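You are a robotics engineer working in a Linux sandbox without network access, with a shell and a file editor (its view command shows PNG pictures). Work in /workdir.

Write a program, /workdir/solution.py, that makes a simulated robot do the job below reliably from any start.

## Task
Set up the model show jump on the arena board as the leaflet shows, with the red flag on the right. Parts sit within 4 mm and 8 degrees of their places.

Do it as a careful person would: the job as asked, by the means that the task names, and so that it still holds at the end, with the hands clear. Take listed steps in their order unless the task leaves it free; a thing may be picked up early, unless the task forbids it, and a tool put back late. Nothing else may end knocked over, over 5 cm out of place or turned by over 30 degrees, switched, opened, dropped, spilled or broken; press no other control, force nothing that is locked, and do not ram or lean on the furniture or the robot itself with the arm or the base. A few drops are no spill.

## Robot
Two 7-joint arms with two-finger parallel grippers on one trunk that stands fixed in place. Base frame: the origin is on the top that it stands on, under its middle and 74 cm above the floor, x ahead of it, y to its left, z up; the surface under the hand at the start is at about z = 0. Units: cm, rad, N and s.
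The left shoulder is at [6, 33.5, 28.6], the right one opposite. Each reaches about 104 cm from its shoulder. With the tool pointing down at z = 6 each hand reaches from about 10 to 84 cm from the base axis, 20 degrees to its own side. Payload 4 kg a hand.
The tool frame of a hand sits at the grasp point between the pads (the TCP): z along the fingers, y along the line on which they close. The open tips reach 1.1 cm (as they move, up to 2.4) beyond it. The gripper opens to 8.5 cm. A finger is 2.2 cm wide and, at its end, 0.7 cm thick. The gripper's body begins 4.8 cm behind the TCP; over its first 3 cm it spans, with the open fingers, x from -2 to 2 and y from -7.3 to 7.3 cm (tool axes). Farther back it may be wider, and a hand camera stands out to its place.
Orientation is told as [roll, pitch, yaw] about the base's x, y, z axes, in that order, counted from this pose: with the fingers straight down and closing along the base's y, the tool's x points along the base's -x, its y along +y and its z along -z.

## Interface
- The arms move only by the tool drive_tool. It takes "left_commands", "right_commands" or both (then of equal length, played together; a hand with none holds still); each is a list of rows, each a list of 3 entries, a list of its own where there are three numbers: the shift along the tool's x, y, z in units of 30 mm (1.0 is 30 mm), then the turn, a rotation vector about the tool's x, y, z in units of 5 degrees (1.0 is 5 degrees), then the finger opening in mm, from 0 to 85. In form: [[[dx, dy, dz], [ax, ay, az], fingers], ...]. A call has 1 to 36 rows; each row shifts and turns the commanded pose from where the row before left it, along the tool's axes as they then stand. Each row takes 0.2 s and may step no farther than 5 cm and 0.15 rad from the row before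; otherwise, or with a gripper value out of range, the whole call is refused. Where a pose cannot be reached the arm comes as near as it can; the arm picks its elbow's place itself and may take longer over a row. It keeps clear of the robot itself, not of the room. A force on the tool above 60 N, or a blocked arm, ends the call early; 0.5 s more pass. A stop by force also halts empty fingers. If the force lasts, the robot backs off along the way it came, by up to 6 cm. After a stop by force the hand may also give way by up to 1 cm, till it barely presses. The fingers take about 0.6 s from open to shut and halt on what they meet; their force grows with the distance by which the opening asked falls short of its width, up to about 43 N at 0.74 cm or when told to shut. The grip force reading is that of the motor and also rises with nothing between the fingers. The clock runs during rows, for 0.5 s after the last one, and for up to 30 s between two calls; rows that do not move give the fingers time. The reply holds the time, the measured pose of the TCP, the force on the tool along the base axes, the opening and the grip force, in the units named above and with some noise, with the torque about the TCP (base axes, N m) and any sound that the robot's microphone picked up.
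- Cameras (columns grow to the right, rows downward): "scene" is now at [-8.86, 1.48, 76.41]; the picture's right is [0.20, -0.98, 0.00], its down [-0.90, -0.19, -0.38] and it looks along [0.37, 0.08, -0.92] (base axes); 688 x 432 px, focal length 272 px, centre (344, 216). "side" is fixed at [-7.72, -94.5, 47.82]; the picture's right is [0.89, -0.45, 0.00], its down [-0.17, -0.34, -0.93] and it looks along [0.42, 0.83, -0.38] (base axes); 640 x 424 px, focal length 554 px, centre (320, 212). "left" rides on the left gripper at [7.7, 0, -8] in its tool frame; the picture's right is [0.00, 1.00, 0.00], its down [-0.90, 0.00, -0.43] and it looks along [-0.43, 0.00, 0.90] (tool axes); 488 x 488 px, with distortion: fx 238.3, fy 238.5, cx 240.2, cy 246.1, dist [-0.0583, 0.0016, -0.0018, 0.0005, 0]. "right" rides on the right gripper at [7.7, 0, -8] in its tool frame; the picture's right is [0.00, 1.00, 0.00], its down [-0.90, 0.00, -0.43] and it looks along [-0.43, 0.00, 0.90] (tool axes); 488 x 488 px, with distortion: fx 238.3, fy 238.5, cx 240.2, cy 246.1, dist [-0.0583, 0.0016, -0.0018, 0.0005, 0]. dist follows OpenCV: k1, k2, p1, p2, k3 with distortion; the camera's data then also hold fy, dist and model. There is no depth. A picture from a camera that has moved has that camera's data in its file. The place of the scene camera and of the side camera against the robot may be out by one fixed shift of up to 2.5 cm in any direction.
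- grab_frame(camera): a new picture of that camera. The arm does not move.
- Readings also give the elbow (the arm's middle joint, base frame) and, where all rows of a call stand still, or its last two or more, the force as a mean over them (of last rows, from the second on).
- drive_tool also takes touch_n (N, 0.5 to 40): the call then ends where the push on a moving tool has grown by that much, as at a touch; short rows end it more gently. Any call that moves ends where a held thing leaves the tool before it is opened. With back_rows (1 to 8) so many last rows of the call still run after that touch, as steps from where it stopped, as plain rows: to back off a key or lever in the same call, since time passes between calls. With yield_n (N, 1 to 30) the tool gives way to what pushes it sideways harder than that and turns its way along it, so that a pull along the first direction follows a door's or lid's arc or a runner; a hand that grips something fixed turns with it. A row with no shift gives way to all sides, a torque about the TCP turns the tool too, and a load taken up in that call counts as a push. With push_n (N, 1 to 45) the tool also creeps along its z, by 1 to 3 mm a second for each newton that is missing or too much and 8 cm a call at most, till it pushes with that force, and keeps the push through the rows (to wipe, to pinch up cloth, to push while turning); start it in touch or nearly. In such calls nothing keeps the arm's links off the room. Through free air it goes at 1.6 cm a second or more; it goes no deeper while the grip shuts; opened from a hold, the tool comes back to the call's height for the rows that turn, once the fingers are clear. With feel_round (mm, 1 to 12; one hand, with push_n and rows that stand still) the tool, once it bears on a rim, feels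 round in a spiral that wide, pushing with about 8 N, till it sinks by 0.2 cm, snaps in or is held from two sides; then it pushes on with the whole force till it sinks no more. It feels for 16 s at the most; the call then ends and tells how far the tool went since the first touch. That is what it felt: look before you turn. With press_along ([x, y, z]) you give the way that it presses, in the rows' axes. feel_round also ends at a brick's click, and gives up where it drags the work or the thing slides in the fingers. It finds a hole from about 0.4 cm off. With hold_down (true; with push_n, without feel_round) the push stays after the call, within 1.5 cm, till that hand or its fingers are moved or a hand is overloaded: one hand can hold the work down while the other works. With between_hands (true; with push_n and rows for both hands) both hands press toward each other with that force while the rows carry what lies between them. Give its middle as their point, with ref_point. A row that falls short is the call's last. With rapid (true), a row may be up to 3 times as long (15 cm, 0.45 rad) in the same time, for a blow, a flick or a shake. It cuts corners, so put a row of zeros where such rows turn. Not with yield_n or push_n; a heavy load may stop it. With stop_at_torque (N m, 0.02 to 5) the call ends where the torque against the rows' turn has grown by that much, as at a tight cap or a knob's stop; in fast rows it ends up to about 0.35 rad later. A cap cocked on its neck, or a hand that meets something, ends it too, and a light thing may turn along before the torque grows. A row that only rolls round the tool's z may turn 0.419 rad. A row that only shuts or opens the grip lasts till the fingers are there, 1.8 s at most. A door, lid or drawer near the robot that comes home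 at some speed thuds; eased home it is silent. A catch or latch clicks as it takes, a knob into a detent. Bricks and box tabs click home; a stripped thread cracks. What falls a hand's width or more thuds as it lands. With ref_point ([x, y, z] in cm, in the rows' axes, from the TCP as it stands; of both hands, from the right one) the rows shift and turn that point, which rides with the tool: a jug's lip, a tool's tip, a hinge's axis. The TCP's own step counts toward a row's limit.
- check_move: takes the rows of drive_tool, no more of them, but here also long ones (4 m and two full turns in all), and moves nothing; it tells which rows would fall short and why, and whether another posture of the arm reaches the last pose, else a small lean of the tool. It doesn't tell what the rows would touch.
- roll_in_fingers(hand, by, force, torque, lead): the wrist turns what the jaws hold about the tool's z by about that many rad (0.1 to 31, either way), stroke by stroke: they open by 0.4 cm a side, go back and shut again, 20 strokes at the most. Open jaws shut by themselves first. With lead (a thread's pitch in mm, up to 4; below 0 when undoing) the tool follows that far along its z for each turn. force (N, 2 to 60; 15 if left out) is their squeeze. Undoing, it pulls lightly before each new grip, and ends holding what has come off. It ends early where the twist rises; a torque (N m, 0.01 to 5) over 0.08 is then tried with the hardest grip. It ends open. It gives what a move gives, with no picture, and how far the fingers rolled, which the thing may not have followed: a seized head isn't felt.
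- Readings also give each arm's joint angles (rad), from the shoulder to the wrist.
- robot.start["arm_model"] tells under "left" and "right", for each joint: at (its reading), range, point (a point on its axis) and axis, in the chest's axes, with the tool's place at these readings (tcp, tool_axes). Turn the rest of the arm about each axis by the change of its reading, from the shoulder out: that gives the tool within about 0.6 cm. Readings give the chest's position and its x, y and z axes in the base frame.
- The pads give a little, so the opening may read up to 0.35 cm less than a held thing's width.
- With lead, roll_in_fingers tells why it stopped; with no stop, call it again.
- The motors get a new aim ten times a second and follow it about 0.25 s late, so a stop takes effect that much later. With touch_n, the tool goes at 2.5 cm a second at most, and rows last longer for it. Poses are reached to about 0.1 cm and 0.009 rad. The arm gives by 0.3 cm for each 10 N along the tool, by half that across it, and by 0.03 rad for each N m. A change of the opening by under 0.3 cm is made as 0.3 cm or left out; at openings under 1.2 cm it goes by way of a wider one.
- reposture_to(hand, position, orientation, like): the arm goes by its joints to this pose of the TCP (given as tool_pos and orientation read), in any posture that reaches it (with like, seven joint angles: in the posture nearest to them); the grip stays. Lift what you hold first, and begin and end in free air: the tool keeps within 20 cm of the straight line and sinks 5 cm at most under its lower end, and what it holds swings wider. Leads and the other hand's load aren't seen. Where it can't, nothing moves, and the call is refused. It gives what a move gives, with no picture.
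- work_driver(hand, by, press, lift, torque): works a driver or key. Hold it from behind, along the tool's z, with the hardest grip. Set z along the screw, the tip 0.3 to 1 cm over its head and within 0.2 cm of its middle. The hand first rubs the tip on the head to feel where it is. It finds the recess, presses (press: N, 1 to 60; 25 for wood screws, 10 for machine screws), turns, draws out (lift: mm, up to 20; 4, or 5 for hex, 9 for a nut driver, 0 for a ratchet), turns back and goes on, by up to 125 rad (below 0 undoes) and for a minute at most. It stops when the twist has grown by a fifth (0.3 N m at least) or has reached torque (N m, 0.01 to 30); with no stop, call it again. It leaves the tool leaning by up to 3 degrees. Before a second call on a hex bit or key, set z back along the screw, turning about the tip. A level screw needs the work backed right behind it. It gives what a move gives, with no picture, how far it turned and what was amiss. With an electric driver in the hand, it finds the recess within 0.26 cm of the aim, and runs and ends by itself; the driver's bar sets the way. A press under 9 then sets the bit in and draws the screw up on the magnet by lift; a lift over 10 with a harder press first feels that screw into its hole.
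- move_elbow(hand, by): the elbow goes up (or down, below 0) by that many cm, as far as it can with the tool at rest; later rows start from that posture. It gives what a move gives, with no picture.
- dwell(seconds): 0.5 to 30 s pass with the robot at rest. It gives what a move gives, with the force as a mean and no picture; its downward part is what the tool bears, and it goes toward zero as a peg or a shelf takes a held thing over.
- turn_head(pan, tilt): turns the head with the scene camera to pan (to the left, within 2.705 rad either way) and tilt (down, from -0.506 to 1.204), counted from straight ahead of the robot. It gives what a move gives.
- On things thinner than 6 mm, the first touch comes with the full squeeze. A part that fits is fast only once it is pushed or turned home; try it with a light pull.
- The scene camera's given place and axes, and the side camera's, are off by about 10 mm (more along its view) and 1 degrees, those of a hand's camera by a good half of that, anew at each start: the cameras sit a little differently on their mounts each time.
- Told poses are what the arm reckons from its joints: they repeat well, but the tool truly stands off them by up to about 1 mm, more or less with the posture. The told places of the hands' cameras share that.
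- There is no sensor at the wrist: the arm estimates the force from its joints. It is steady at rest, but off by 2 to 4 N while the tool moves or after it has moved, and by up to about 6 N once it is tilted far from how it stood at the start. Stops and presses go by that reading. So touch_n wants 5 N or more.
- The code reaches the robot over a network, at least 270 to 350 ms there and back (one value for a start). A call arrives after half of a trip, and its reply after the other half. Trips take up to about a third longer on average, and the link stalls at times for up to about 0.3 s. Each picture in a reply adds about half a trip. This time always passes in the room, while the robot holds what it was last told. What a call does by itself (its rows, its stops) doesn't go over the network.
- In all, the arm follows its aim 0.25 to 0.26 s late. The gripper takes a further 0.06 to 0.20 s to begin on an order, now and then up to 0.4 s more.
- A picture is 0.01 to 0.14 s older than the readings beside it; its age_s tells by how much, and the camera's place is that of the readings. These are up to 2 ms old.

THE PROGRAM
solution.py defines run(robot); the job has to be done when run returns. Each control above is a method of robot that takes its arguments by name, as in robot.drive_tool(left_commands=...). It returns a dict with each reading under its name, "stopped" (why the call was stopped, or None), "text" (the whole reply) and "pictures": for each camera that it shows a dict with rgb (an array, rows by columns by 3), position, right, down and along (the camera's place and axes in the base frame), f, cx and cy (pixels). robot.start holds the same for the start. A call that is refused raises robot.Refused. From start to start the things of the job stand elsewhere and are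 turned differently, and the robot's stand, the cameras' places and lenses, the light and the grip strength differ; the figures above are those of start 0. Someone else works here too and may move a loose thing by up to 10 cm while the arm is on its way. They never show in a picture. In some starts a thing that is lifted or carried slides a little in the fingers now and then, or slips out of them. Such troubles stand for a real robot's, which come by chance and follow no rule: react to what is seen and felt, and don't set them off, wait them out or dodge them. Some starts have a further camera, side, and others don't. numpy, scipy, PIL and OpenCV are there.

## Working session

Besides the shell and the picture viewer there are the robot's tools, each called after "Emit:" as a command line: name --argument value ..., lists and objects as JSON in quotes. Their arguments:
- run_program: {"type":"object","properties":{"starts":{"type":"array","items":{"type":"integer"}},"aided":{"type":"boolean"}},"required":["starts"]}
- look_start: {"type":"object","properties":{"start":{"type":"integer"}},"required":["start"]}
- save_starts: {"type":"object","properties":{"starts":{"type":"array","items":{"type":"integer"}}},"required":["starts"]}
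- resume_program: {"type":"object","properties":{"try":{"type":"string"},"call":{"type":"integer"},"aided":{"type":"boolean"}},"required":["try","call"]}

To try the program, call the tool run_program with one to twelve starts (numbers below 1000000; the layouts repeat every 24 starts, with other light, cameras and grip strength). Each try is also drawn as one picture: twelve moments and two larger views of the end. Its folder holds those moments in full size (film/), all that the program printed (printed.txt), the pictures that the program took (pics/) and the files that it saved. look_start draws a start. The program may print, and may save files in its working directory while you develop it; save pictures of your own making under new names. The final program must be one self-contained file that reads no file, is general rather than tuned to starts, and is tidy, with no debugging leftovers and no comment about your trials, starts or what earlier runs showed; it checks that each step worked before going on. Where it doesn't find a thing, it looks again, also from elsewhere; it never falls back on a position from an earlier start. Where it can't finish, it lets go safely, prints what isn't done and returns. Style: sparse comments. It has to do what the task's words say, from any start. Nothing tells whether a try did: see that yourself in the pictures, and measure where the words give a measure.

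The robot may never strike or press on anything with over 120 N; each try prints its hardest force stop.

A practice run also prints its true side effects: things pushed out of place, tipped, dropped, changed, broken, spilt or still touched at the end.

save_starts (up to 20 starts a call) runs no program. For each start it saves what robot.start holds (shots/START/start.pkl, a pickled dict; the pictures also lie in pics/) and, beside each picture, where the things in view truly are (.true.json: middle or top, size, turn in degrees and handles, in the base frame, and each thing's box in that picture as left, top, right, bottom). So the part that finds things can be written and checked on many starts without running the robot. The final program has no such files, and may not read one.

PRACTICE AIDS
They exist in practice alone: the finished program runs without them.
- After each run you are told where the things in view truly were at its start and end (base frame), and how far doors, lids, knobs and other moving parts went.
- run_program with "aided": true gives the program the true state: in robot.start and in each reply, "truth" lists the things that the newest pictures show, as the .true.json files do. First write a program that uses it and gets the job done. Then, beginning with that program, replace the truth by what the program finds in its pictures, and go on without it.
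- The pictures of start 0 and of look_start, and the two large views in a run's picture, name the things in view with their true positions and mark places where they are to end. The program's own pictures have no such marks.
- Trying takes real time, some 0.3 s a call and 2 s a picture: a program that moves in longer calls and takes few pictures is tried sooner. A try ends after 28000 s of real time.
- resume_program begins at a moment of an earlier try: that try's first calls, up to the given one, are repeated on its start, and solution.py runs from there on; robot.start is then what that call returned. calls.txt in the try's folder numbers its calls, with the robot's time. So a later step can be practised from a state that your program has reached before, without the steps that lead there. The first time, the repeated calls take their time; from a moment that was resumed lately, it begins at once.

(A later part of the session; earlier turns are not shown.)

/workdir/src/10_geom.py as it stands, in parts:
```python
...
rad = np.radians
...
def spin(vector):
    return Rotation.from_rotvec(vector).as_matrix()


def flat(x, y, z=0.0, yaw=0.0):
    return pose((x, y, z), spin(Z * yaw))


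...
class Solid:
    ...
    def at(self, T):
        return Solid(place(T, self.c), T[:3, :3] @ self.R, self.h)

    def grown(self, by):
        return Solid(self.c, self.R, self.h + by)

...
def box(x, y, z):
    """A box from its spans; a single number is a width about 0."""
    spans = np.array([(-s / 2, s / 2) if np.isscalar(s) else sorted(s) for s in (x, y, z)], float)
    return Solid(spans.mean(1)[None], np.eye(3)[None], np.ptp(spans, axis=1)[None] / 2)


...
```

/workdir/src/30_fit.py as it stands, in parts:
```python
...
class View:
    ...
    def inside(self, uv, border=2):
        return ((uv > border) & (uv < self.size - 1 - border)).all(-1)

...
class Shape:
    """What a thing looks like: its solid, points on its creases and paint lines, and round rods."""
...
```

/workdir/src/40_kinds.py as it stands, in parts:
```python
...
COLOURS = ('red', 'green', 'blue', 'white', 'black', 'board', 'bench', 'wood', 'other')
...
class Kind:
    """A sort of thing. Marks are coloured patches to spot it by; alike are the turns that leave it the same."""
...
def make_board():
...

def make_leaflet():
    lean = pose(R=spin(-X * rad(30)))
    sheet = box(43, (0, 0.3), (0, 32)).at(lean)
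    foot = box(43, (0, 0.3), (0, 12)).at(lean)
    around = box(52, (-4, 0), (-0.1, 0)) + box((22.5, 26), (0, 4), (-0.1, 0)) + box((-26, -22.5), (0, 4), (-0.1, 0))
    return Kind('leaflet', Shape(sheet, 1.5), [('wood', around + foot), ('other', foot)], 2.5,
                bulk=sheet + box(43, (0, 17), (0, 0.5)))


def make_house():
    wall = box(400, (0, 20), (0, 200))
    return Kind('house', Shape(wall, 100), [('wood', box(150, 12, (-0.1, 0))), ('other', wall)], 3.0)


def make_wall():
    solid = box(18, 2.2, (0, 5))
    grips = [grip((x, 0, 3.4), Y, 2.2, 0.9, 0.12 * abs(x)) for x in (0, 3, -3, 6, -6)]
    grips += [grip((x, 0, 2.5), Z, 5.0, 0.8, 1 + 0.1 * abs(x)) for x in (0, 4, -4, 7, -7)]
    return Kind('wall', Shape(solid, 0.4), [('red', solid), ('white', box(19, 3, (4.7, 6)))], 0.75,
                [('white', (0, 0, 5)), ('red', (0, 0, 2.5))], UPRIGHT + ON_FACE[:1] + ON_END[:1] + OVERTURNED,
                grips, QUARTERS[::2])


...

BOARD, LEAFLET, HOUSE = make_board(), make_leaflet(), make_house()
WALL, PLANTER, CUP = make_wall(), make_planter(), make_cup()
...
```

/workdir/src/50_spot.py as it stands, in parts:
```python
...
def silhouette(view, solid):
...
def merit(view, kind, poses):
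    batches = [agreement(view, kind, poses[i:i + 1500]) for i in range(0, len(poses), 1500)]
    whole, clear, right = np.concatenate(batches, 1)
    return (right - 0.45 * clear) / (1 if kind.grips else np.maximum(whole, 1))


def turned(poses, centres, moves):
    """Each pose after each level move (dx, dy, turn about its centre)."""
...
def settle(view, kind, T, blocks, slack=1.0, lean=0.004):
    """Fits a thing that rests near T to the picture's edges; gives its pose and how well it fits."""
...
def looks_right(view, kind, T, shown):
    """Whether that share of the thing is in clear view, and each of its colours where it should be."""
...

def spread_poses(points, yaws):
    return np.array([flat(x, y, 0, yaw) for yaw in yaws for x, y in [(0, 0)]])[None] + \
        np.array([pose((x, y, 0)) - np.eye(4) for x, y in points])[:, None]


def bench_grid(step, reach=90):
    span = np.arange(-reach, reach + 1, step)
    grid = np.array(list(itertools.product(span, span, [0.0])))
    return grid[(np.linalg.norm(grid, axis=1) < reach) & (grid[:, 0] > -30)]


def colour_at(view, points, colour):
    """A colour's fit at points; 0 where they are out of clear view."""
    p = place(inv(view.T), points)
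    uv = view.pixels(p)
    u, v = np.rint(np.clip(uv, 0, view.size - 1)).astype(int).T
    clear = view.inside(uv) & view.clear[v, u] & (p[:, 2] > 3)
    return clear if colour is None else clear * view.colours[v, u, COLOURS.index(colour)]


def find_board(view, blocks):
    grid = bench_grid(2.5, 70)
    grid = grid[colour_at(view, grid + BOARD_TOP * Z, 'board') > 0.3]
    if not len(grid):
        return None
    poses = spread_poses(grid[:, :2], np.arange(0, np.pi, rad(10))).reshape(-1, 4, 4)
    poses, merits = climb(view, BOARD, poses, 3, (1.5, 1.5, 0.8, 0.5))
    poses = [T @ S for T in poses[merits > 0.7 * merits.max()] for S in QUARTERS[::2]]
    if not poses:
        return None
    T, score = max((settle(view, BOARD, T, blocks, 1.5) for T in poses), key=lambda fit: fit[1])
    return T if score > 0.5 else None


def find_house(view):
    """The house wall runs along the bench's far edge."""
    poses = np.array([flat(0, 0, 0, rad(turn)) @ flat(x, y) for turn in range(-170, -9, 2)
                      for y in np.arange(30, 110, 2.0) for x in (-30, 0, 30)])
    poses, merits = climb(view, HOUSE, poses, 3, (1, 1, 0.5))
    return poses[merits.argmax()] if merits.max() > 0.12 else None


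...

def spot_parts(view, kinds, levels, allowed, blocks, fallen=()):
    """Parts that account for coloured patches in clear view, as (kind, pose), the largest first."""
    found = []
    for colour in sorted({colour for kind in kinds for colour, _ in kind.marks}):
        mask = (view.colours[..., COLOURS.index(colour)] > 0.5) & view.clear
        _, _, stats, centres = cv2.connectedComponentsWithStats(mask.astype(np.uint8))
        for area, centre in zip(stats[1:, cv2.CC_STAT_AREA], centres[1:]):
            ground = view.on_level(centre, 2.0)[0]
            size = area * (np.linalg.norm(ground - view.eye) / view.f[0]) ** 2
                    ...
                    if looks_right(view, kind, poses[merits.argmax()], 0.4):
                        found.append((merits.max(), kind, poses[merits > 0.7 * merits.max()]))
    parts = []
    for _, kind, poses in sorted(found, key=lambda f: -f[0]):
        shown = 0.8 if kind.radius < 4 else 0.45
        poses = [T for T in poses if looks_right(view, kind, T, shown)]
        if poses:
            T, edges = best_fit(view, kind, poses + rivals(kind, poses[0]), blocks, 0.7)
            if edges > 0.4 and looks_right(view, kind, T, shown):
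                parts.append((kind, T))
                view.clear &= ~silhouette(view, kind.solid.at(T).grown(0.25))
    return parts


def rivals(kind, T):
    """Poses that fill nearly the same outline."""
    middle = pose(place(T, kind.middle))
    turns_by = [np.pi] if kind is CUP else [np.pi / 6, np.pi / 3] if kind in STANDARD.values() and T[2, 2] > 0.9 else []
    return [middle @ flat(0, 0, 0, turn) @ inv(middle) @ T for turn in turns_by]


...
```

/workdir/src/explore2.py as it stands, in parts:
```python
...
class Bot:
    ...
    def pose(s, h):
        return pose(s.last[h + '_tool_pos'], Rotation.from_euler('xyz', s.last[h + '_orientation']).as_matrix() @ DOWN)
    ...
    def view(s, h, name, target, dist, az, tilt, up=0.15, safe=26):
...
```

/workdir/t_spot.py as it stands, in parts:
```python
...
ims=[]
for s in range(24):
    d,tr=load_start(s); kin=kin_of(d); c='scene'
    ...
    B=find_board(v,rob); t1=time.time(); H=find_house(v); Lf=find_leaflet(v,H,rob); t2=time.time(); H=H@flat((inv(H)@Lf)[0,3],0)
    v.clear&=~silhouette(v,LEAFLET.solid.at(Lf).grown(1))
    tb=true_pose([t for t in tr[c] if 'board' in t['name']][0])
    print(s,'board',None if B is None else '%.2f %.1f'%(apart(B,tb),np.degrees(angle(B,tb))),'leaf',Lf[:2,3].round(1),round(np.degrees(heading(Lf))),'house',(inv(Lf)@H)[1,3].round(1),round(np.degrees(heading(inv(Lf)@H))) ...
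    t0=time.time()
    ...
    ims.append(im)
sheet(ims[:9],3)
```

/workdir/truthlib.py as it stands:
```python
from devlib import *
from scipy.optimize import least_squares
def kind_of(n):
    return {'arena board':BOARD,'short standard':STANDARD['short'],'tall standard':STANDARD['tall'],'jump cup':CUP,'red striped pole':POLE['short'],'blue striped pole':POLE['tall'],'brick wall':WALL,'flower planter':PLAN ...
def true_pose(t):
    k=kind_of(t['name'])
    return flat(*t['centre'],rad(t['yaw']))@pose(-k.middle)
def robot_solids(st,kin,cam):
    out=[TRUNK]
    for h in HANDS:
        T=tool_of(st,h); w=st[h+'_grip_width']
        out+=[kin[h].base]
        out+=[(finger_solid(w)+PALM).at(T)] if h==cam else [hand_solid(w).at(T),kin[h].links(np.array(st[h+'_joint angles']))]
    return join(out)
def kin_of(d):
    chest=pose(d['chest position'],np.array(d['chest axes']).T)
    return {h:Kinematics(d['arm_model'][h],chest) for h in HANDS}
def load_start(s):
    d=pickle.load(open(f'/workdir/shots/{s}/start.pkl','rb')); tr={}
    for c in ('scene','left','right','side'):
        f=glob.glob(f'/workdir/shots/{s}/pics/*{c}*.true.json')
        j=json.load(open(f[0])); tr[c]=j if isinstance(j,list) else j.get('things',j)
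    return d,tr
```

View /workdir/v/a.png

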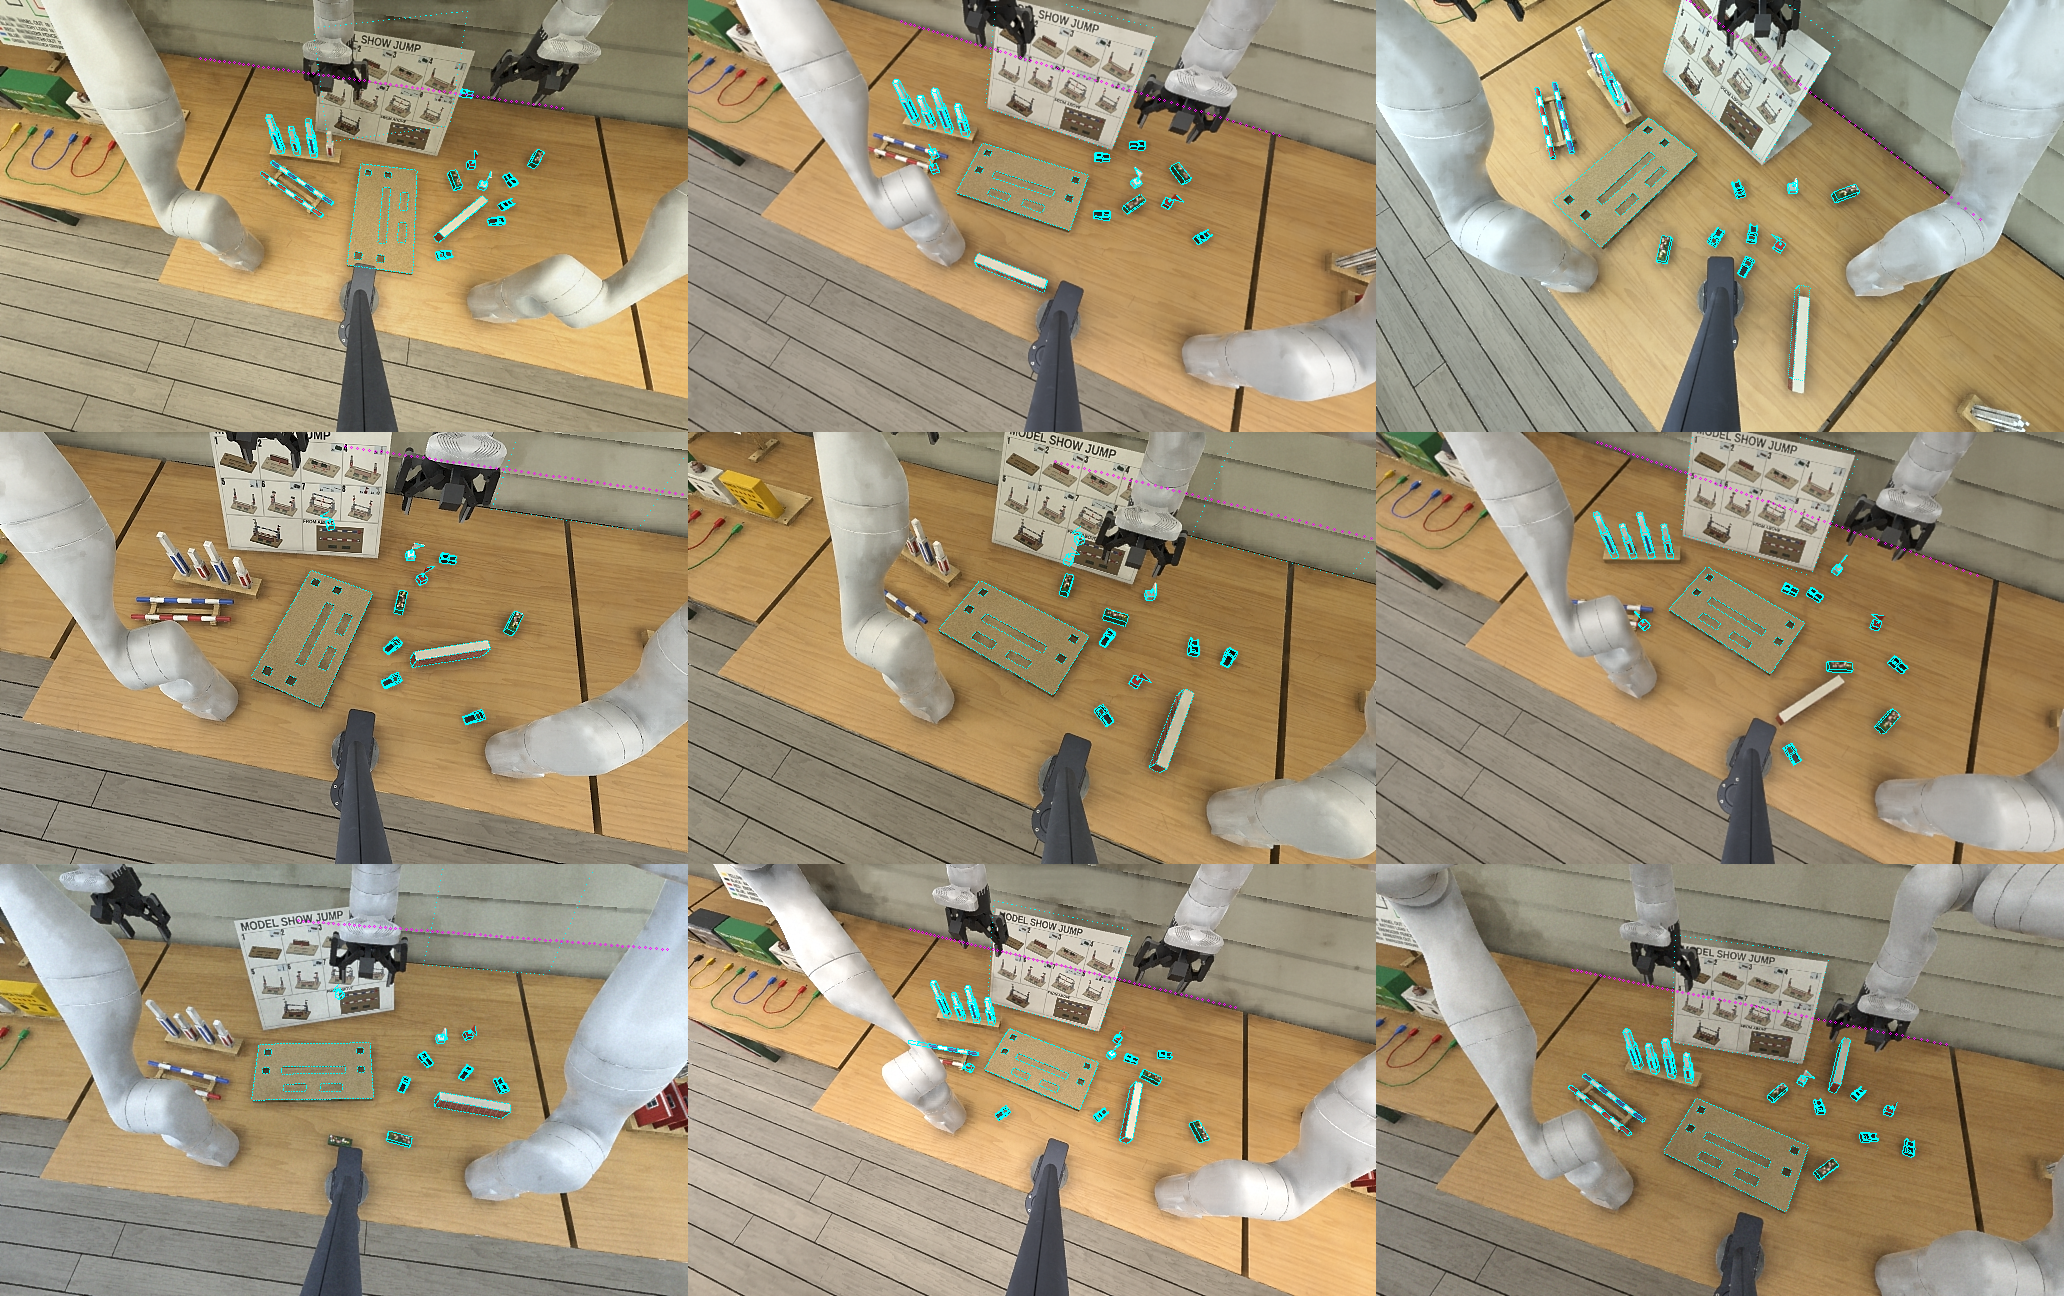

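```bash
cd /workdir && python3 - <<'E'
s=open('src/50_spot.py').read()
a=s.index('def find_house'); b=s.index('def spot_parts')
s=s[:a]+'''def best_border(view, poses, outer, inner):
    """The pose with the most pairs of points that have bench wood at the outer and none at the inner."""
    counts = []
    for batch in np.array_split(poses, len(poses) // 3000 + 1):
        a, b = (points @ batch[:, :3, :3].transpose(0, 2, 1) + batch[:, None, :3, 3] for points in (outer, inner))
        clear = colour_at(view, a, None) & colour_at(view, b, None)
        counts.append((colour_at(view, a, 'wood') * colour_at(view, b, 'other') - 0.35 * clear).sum(1))
    counts = np.concatenate(counts)
    return poses[counts.argmax()], counts.max()


def find_house(view):
    """The house wall runs along the bench's far edge."""
    poses = level_poses([0], np.arange(30, 110, 1.0), [0])
    poses = np.concatenate([flat(0, 0, 0, rad(turn)) @ poses for turn in range(-170, -9)])
    line = np.outer(np.arange(-110, 111, 2.5), X)
    T, count = best_border(view, poses, line - 2.5 * Y, line + 2.5 * Y)
    return T if count > 6 else None


def find_leaflet(view, house, blocks):
    poses = house @ level_poses(np.arange(-80, 80, 1.5), np.arange(-42, -13, 1.5), rad(np.arange(-30, 31, 3)))
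    up = LEAFLET.solid.R[0, :, 2]
    foot = np.outer(np.arange(-20, 21, 2.5), X)
    sides = [(s * 21.5 * X + t * up, s * 1.5 * X) for s in (1, -1) for t in np.arange(1, 14, 1.5)]
    outer = np.vstack([foot - 2 * Y] + [p + out for p, out in sides])
    inner = np.vstack([foot + 1.2 * up] + [p - out for p, out in sides])
    T, count = best_border(view, poses, outer, inner)
    return settle(view, LEAFLET, T, blocks, 1.0)[0] if count > 8 else None


'''+s[b:]
a=s.index('def spread_poses'); b=s.index('def bench_grid')
s=s[:a]+'''def level_poses(xs, ys, yaws):
    moves = np.array(list(itertools.product(xs, ys, yaws)), float)
    return turned(np.eye(4)[None], np.zeros((1, 3)), moves)[0]


'''+s[b:]
s=s.replace("    poses = spread_poses(grid[:, :2], np.arange(0, np.pi, rad(10))).reshape(-1, 4, 4)\n","    poses = np.concatenate([pose(p) @ level_poses([0], [0], rad(np.arange(0, 180, 10))) for p in grid])\n")
s=s.replace("return (right - 0.45 * clear) / (1 if kind.grips else np.maximum(whole, 1))","return right - 0.45 * clear")
s=s.replace("""astype(int).T
    clear = view.inside(uv) & view.clear[v, u] & (p[:, 2] > 3)""","""astype(int).T
    u, v = u.T, v.T
    clear = view.inside(uv) & view.clear[v, u] & (p[..., 2] > 3)""").replace("""    u, v = np.rint(np.clip(uv, 0, view.size - 1)).astype(int).T
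    u, v = u.T, v.T
""","""    u, v = np.moveaxis(np.rint(np.clip(uv, 0, view.size - 1)).astype(int), -1, 0)
""")
s=s.replace("if edges > 0.4 and looks_right(view, kind, T, shown):","if edges > 0.4 and looks_right(view, kind, T, shown) and (kind.radius > 4 or alone(view, kind, T)):")
s=s.replace("def rivals(","""def alone(view, kind, T):
    \"\"\"Whether bare wood lies round a small thing, so that it is no piece of a larger one.\"\"\"
    solid = kind.solid.at(T)
    ring = silhouette(view, solid.grown(1.3)) & ~silhouette(view, solid.grown(0.5))
    clear = ring & view.clear
    return clear.sum() > 0.6 * ring.sum() and view.colours[clear, COLOURS.index('other')].mean() < 0.16


def rivals(""")
open('src/50_spot.py','w').write(s)
s=open('src/40_kinds.py').read()
a=s.index('def make_leaflet'); b=s.index('def make_wall')
s=s[:a]+'''def make_leaflet():
    sheet = box(43, (0, 0.3), (0, 32)).at(pose(R=spin(-X * rad(30))))
    return Kind('leaflet', Shape(sheet, 1.5), [('white', sheet)], 10.0, bulk=sheet + box(43, (0, 17), (0, 0.5)))


'''+s[b:]
s=s.replace("BOARD, LEAFLET, HOUSE = make_board(), make_leaflet(), make_house()","BOARD, LEAFLET = make_board(), make_leaflet()")
open('src/40_kinds.py','w').write(s)
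s=open('t_spot.py').read()
s=s.replace("'m %.2f %.2f'%(merit(v0,HOUSE,H[None])[0],merit(v0,LEAFLET,Lf[None])[0]),","").replace("v.clear&=~silhouette(v,LEAFLET.solid.at(Lf).grown(1))","v.clear&=~silhouette(v,LEAFLET.solid.at(Lf).grown(0.7))").replace("sheet(ims[:9],3)","sheet([ims[i] for i in (0,1,5,6,13,14,15,20,23)],3)")
open('t_spot.py','w').write(s)
E
python3 t_spot.py
```

```text
0 board 0.08 0.3 leaf [51.2  3.4] -93 house 26.7 3 t 0.6 1.0 t 4.0 15 [] MISS []
1 board 0.07 0.2 leaf [52.7 25. ] -90 house 25.9 1 t 0.6 0.9 t 3.8 13 [] MISS ['red pole', 'blue pole']
2 board 0.02 0.3 leaf [50.1  3.8] -138 house 28.3 0 t 0.5 0.9 t 3.6 12 ['red flag(1.3,88)'] MISS ['short standard', 'short standard', 'tall standard']
3 board 0.08 0.5 leaf [50.8 23. ] -83 house 29.0 -7 t 0.6 0.9 t 4.7 14 [] MISS ['red pole']
4 board 0.01 0.3 leaf [55.  18.1] -91 house 22.0 1 t 0.6 0.9 t 3.1 10 ['short standard(0.5,32)'] MISS ['short standard', 'red pole', 'tall standard', 'tall standard', 'blue pole']
5 board 0.04 0.4 leaf [55.3 24.3] -83 house 23.2 -6 t 0.6 0.8 t 3.3 12 ['tall standard(0.3,13)', 'tall standard(0.2,22)', 'short standard(0.2,20)', 'short standard(0.2,14)'] MISS ['red pole', 'blue pole', 'wall']
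6 board 0.05 0.3 leaf [49.6 11.5] -72 house 27.1 -18 t 0.6 0.9 t 3.6 11 [] MISS ['red pole', 'tall standard', 'blue pole', 'planter']
7 board 0.04 0.4 leaf [51.6 19.2] -89 house 27.0 0 t 0.6 0.9 t 3.7 15 ['red flag(2.0,172)', 'FALSE red flag [23. 35.]'] MISS ['red pole']
8 board 0.03 0.2 leaf [56.  15.4] -87 house 21.0 -3 t 0.6 0.9 t 4.0 15 [] MISS []
9 board 0.09 0.3 leaf [51.4  2.6] -84 house 26.5 -5 t 0.6 0.9 t 4.0 13 [] MISS ['cup', 'wall']
10 board 0.04 0.2 leaf [53.4 34.9] -89 house 25.0 0 t 0.6 0.9 t 2.6 9 [] MISS ['short standard', 'short standard', 'red pole', 'tall standard', 'tall standard', 'blue pole']
11 board 0.05 0.3 leaf [55.1 20.3] -96 house 22.0 8 t 0.6 0.9 t 3.6 14 [] MISS ['tall standard']
12 board 0.01 0.1 leaf [55.7  5. ] -93 house 23.1 4 t 0.6 0.8 t 3.7 14 [] MISS ['planter']
13 board 0.07 0.2 leaf [ 49.  -21.8] -97 house 25.8 7 t 0.6 0.8 t 2.7 9 [] MISS ['cup', 'cup', 'cup', 'wall', 'planter', 'planter']
14 board 0.10 0.4 leaf [50.1 26.3] -96 house 29.7 6 t 0.5 0.8 t 3.1 9 ['short standard(0.1,16)'] MISS ['short standard', 'red pole', 'tall standard', 'blue pole', 'planter', 'planter']Traceback (most recent call last):
  File "/workdir/t_spot.py", line 10, in <module>
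    B=find_board(v,rob); t1=time.time(); H=find_house(v); Lf=find_leaflet(v,H,rob); t2=time.time(); H=H@flat((inv(H)@Lf)[0,3],0)
                                                                                                              ~~~~~~^~~
ValueError: matmul: Input operand 1 does not have enough dimensions (has 0, gufunc core with signature (n?,k),(k,m?)->(n?,m?) requires 1)
```

View /workdir/v/a.png

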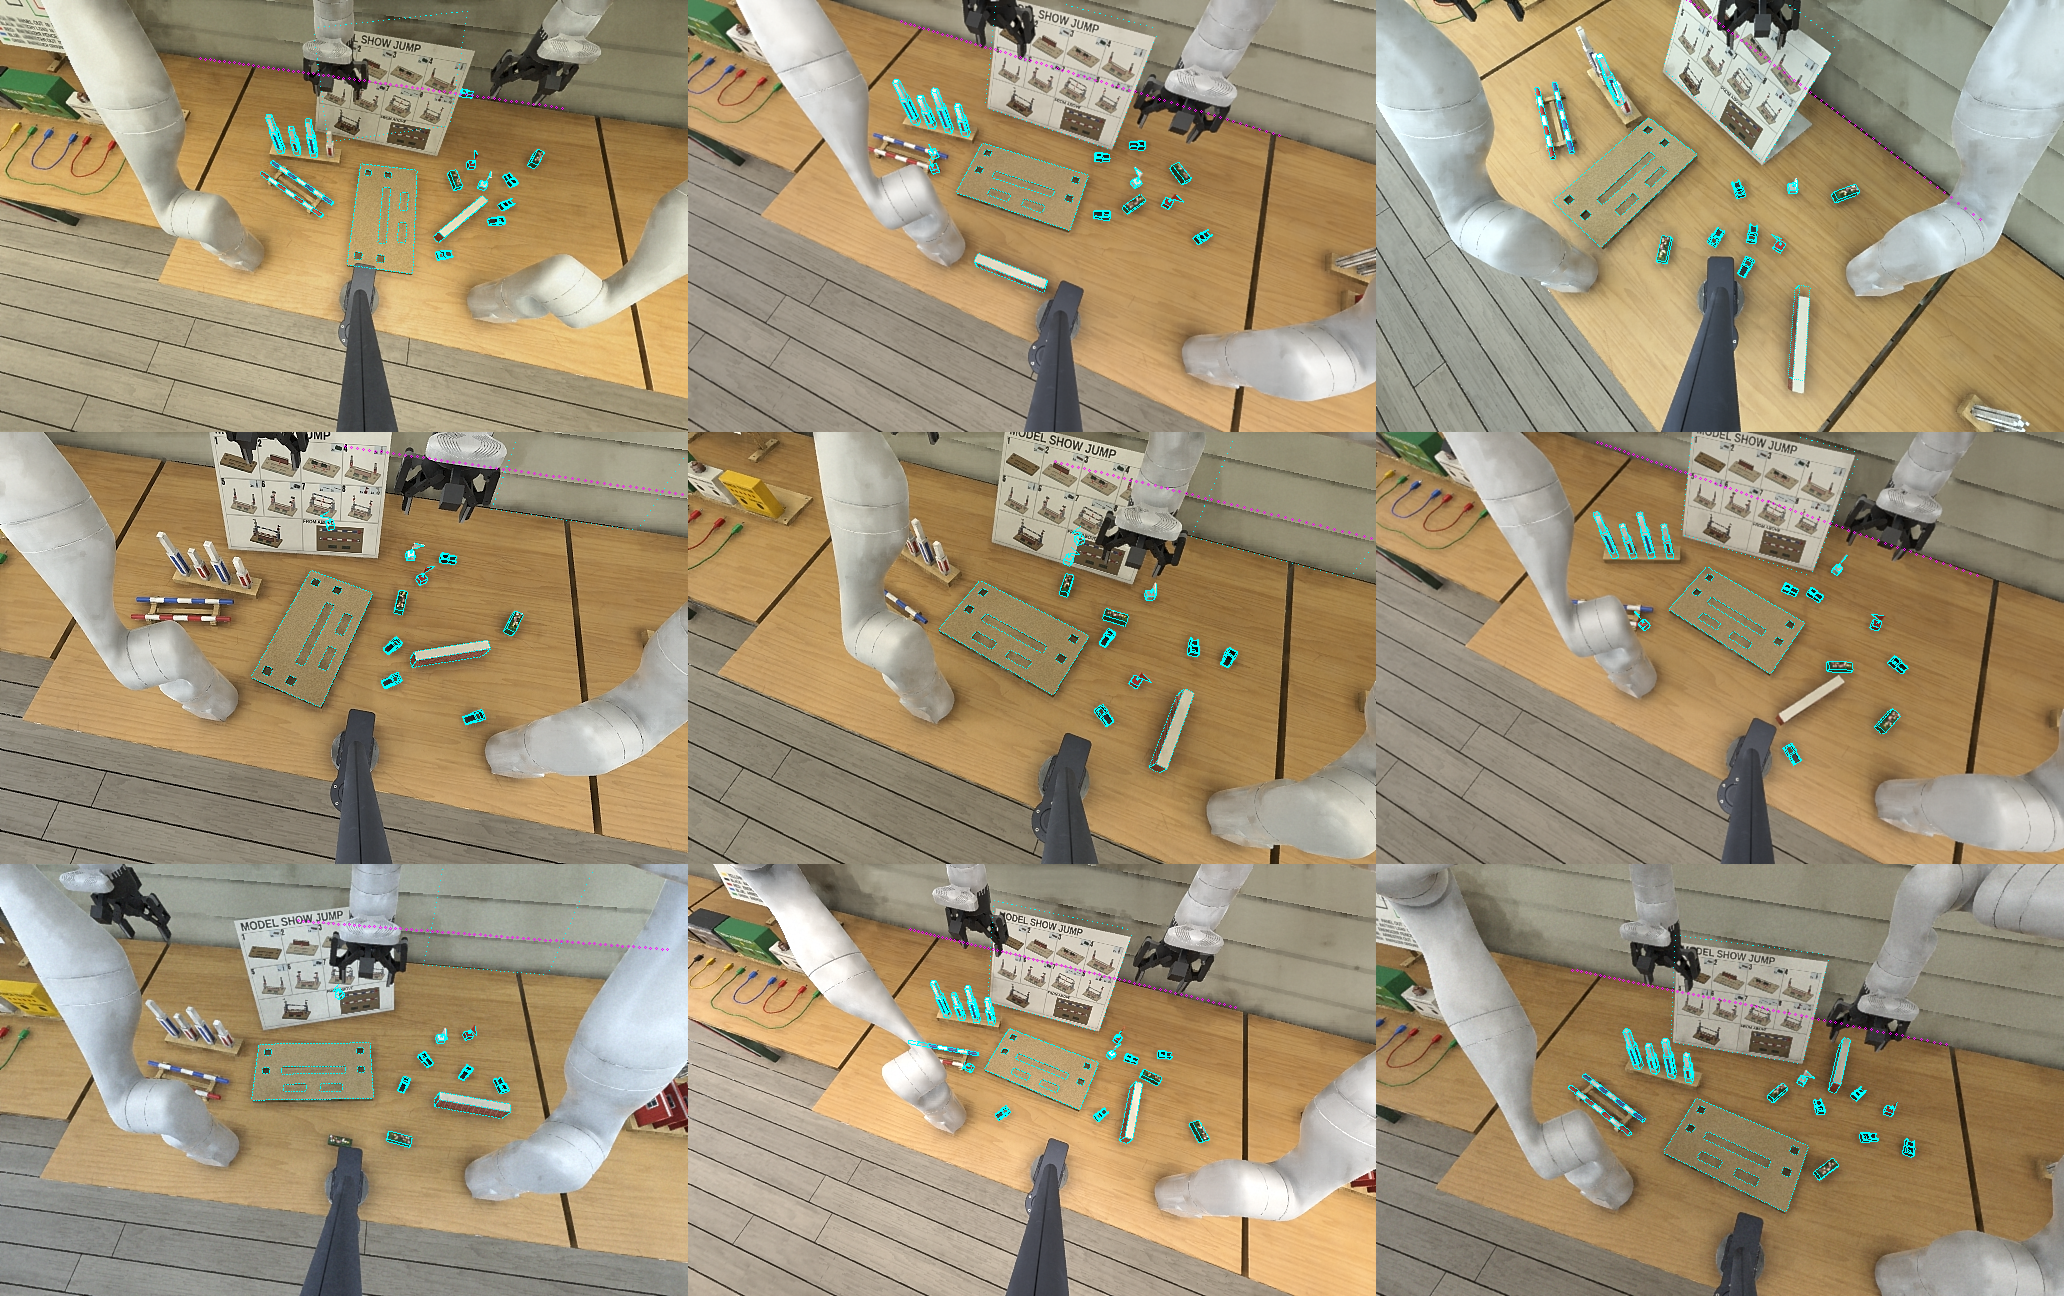

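```bash
cd /workdir && python3 - <<'E'
s=open('src/50_spot.py').read()
s=s.replace("""        clear = colour_at(view, a, None) & colour_at(view, b, None)
        counts.append((colour_at(view, a, 'wood') * colour_at(view, b, 'other') - 0.35 * clear).sum(1))""","""        counts.append((colour_at(view, a, 'wood') * colour_at(view, b, 'other') - colour_at(view, b, 'wood')).sum(1))""")
s=s.replace("line - 2.5 * Y, line + 2.5 * Y","line - 1.5 * Y, line + 1.5 * Y")
open('src/50_spot.py','w').write(s)
s=open('t_spot.py').read()
s=s.replace("for s in range(24):","for s in (map(int,sys.argv[1:]) if sys.argv[1:] else range(24)):").replace("sheet([ims[i] for i in (0,1,5,6,13,14,15,20,23)],3)","sheet(ims[:6],3)")
open('t_spot.py','w').write(s)
E
python3 t_spot.py 5 13 14 15 20 23 2 16 17 18 19 21 22
```

```text
5 board 0.04 0.4 leaf [55.8 24.8] -87 house 22.1 -3 t 0.5 0.6 t 2.9 12 ['tall standard(0.3,13)', 'tall standard(0.2,22)', 'short standard(0.2,20)', 'short standard(0.2,14)'] MISS ['red pole', 'blue pole', 'wall']
13 board 0.07 0.2 leaf [ 49.  -21.8] -97 house 24.8 7 t 0.5 0.7 t 2.6 9 [] MISS ['cup', 'cup', 'cup', 'wall', 'planter', 'planter']
14 board 0.10 0.4 leaf [50.1 26.3] -96 house 28.7 6 t 0.6 0.7 t 3.0 9 ['short standard(0.1,16)'] MISS ['short standard', 'red pole', 'tall standard', 'blue pole', 'planter', 'planter']
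15 board 0.09 0.3 leaf [42.5 -3.4] -132 house 25.5 -3 t 0.5 0.7 t 3.3 13 ['tall standard(0.2,13)'] MISS ['short standard', 'red flag']
20 board 0.04 0.4 leaf [49.8 33. ] -87 house 28.1 -3 t 0.4 0.7 t 2.1 8 [] MISS ['short standard', 'short standard', 'red pole', 'tall standard', 'tall standard', 'blue pole', 'planter']
23 board 0.10 0.1 leaf [54.3  3. ] -131 house 22.6 -4 t 0.5 0.7 t 2.3 10 [] MISS ['short standard', 'tall standard', 'tall standard', 'wall', 'planter']
2 board 0.02 0.3 leaf [50.1  3.8] -138 house 27.6 1 t 0.5 0.7 t 3.0 12 ['red flag(1.3,88)'] MISS ['short standard', 'short standard', 'tall standard']
16 board 0.04 0.1 leaf [57.3  6.2] -88 house 20.7 -2 t 0.4 0.6 t 3.6 15 ['short standard(0.2,12)', 'FALSE white flag [ 23. -43.]'] MISS ['wall']
17 board 0.04 0.3 leaf [52.   4.7] -88 house 26.9 -2 t 0.5 0.6 t 3.1 12 ['short standard(0.3,16)'] MISS ['red pole', 'tall standard', 'blue pole']
18 board 0.04 0.2 leaf [55.  14.3] -82 house 22.8 -8 t 0.5 0.7 t 2.4 10 [] MISS ['short standard', 'red pole', 'tall standard', 'tall standard', 'blue pole']
19 board 0.02 0.2 leaf [50.6 15.6] -87 house 23.4 -3 t 0.5 0.7 t 2.6 11 ['cup(0.2,179)', 'red flag(0.3,14)'] MISS ['short standard', 'red pole', 'tall standard', 'blue pole']
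21 board 0.04 0.4 leaf [56.6  6.5] -90 house 22.4 0 t 0.5 0.7 t 3.6 15 [] MISS []
22 board 0.03 0.1 leaf [45.3 14. ] -95 house 23.6 5 t 0.5 0.6 t 2.7 11 [] MISS ['short standard', 'red pole', 'tall standard', 'blue pole']
```

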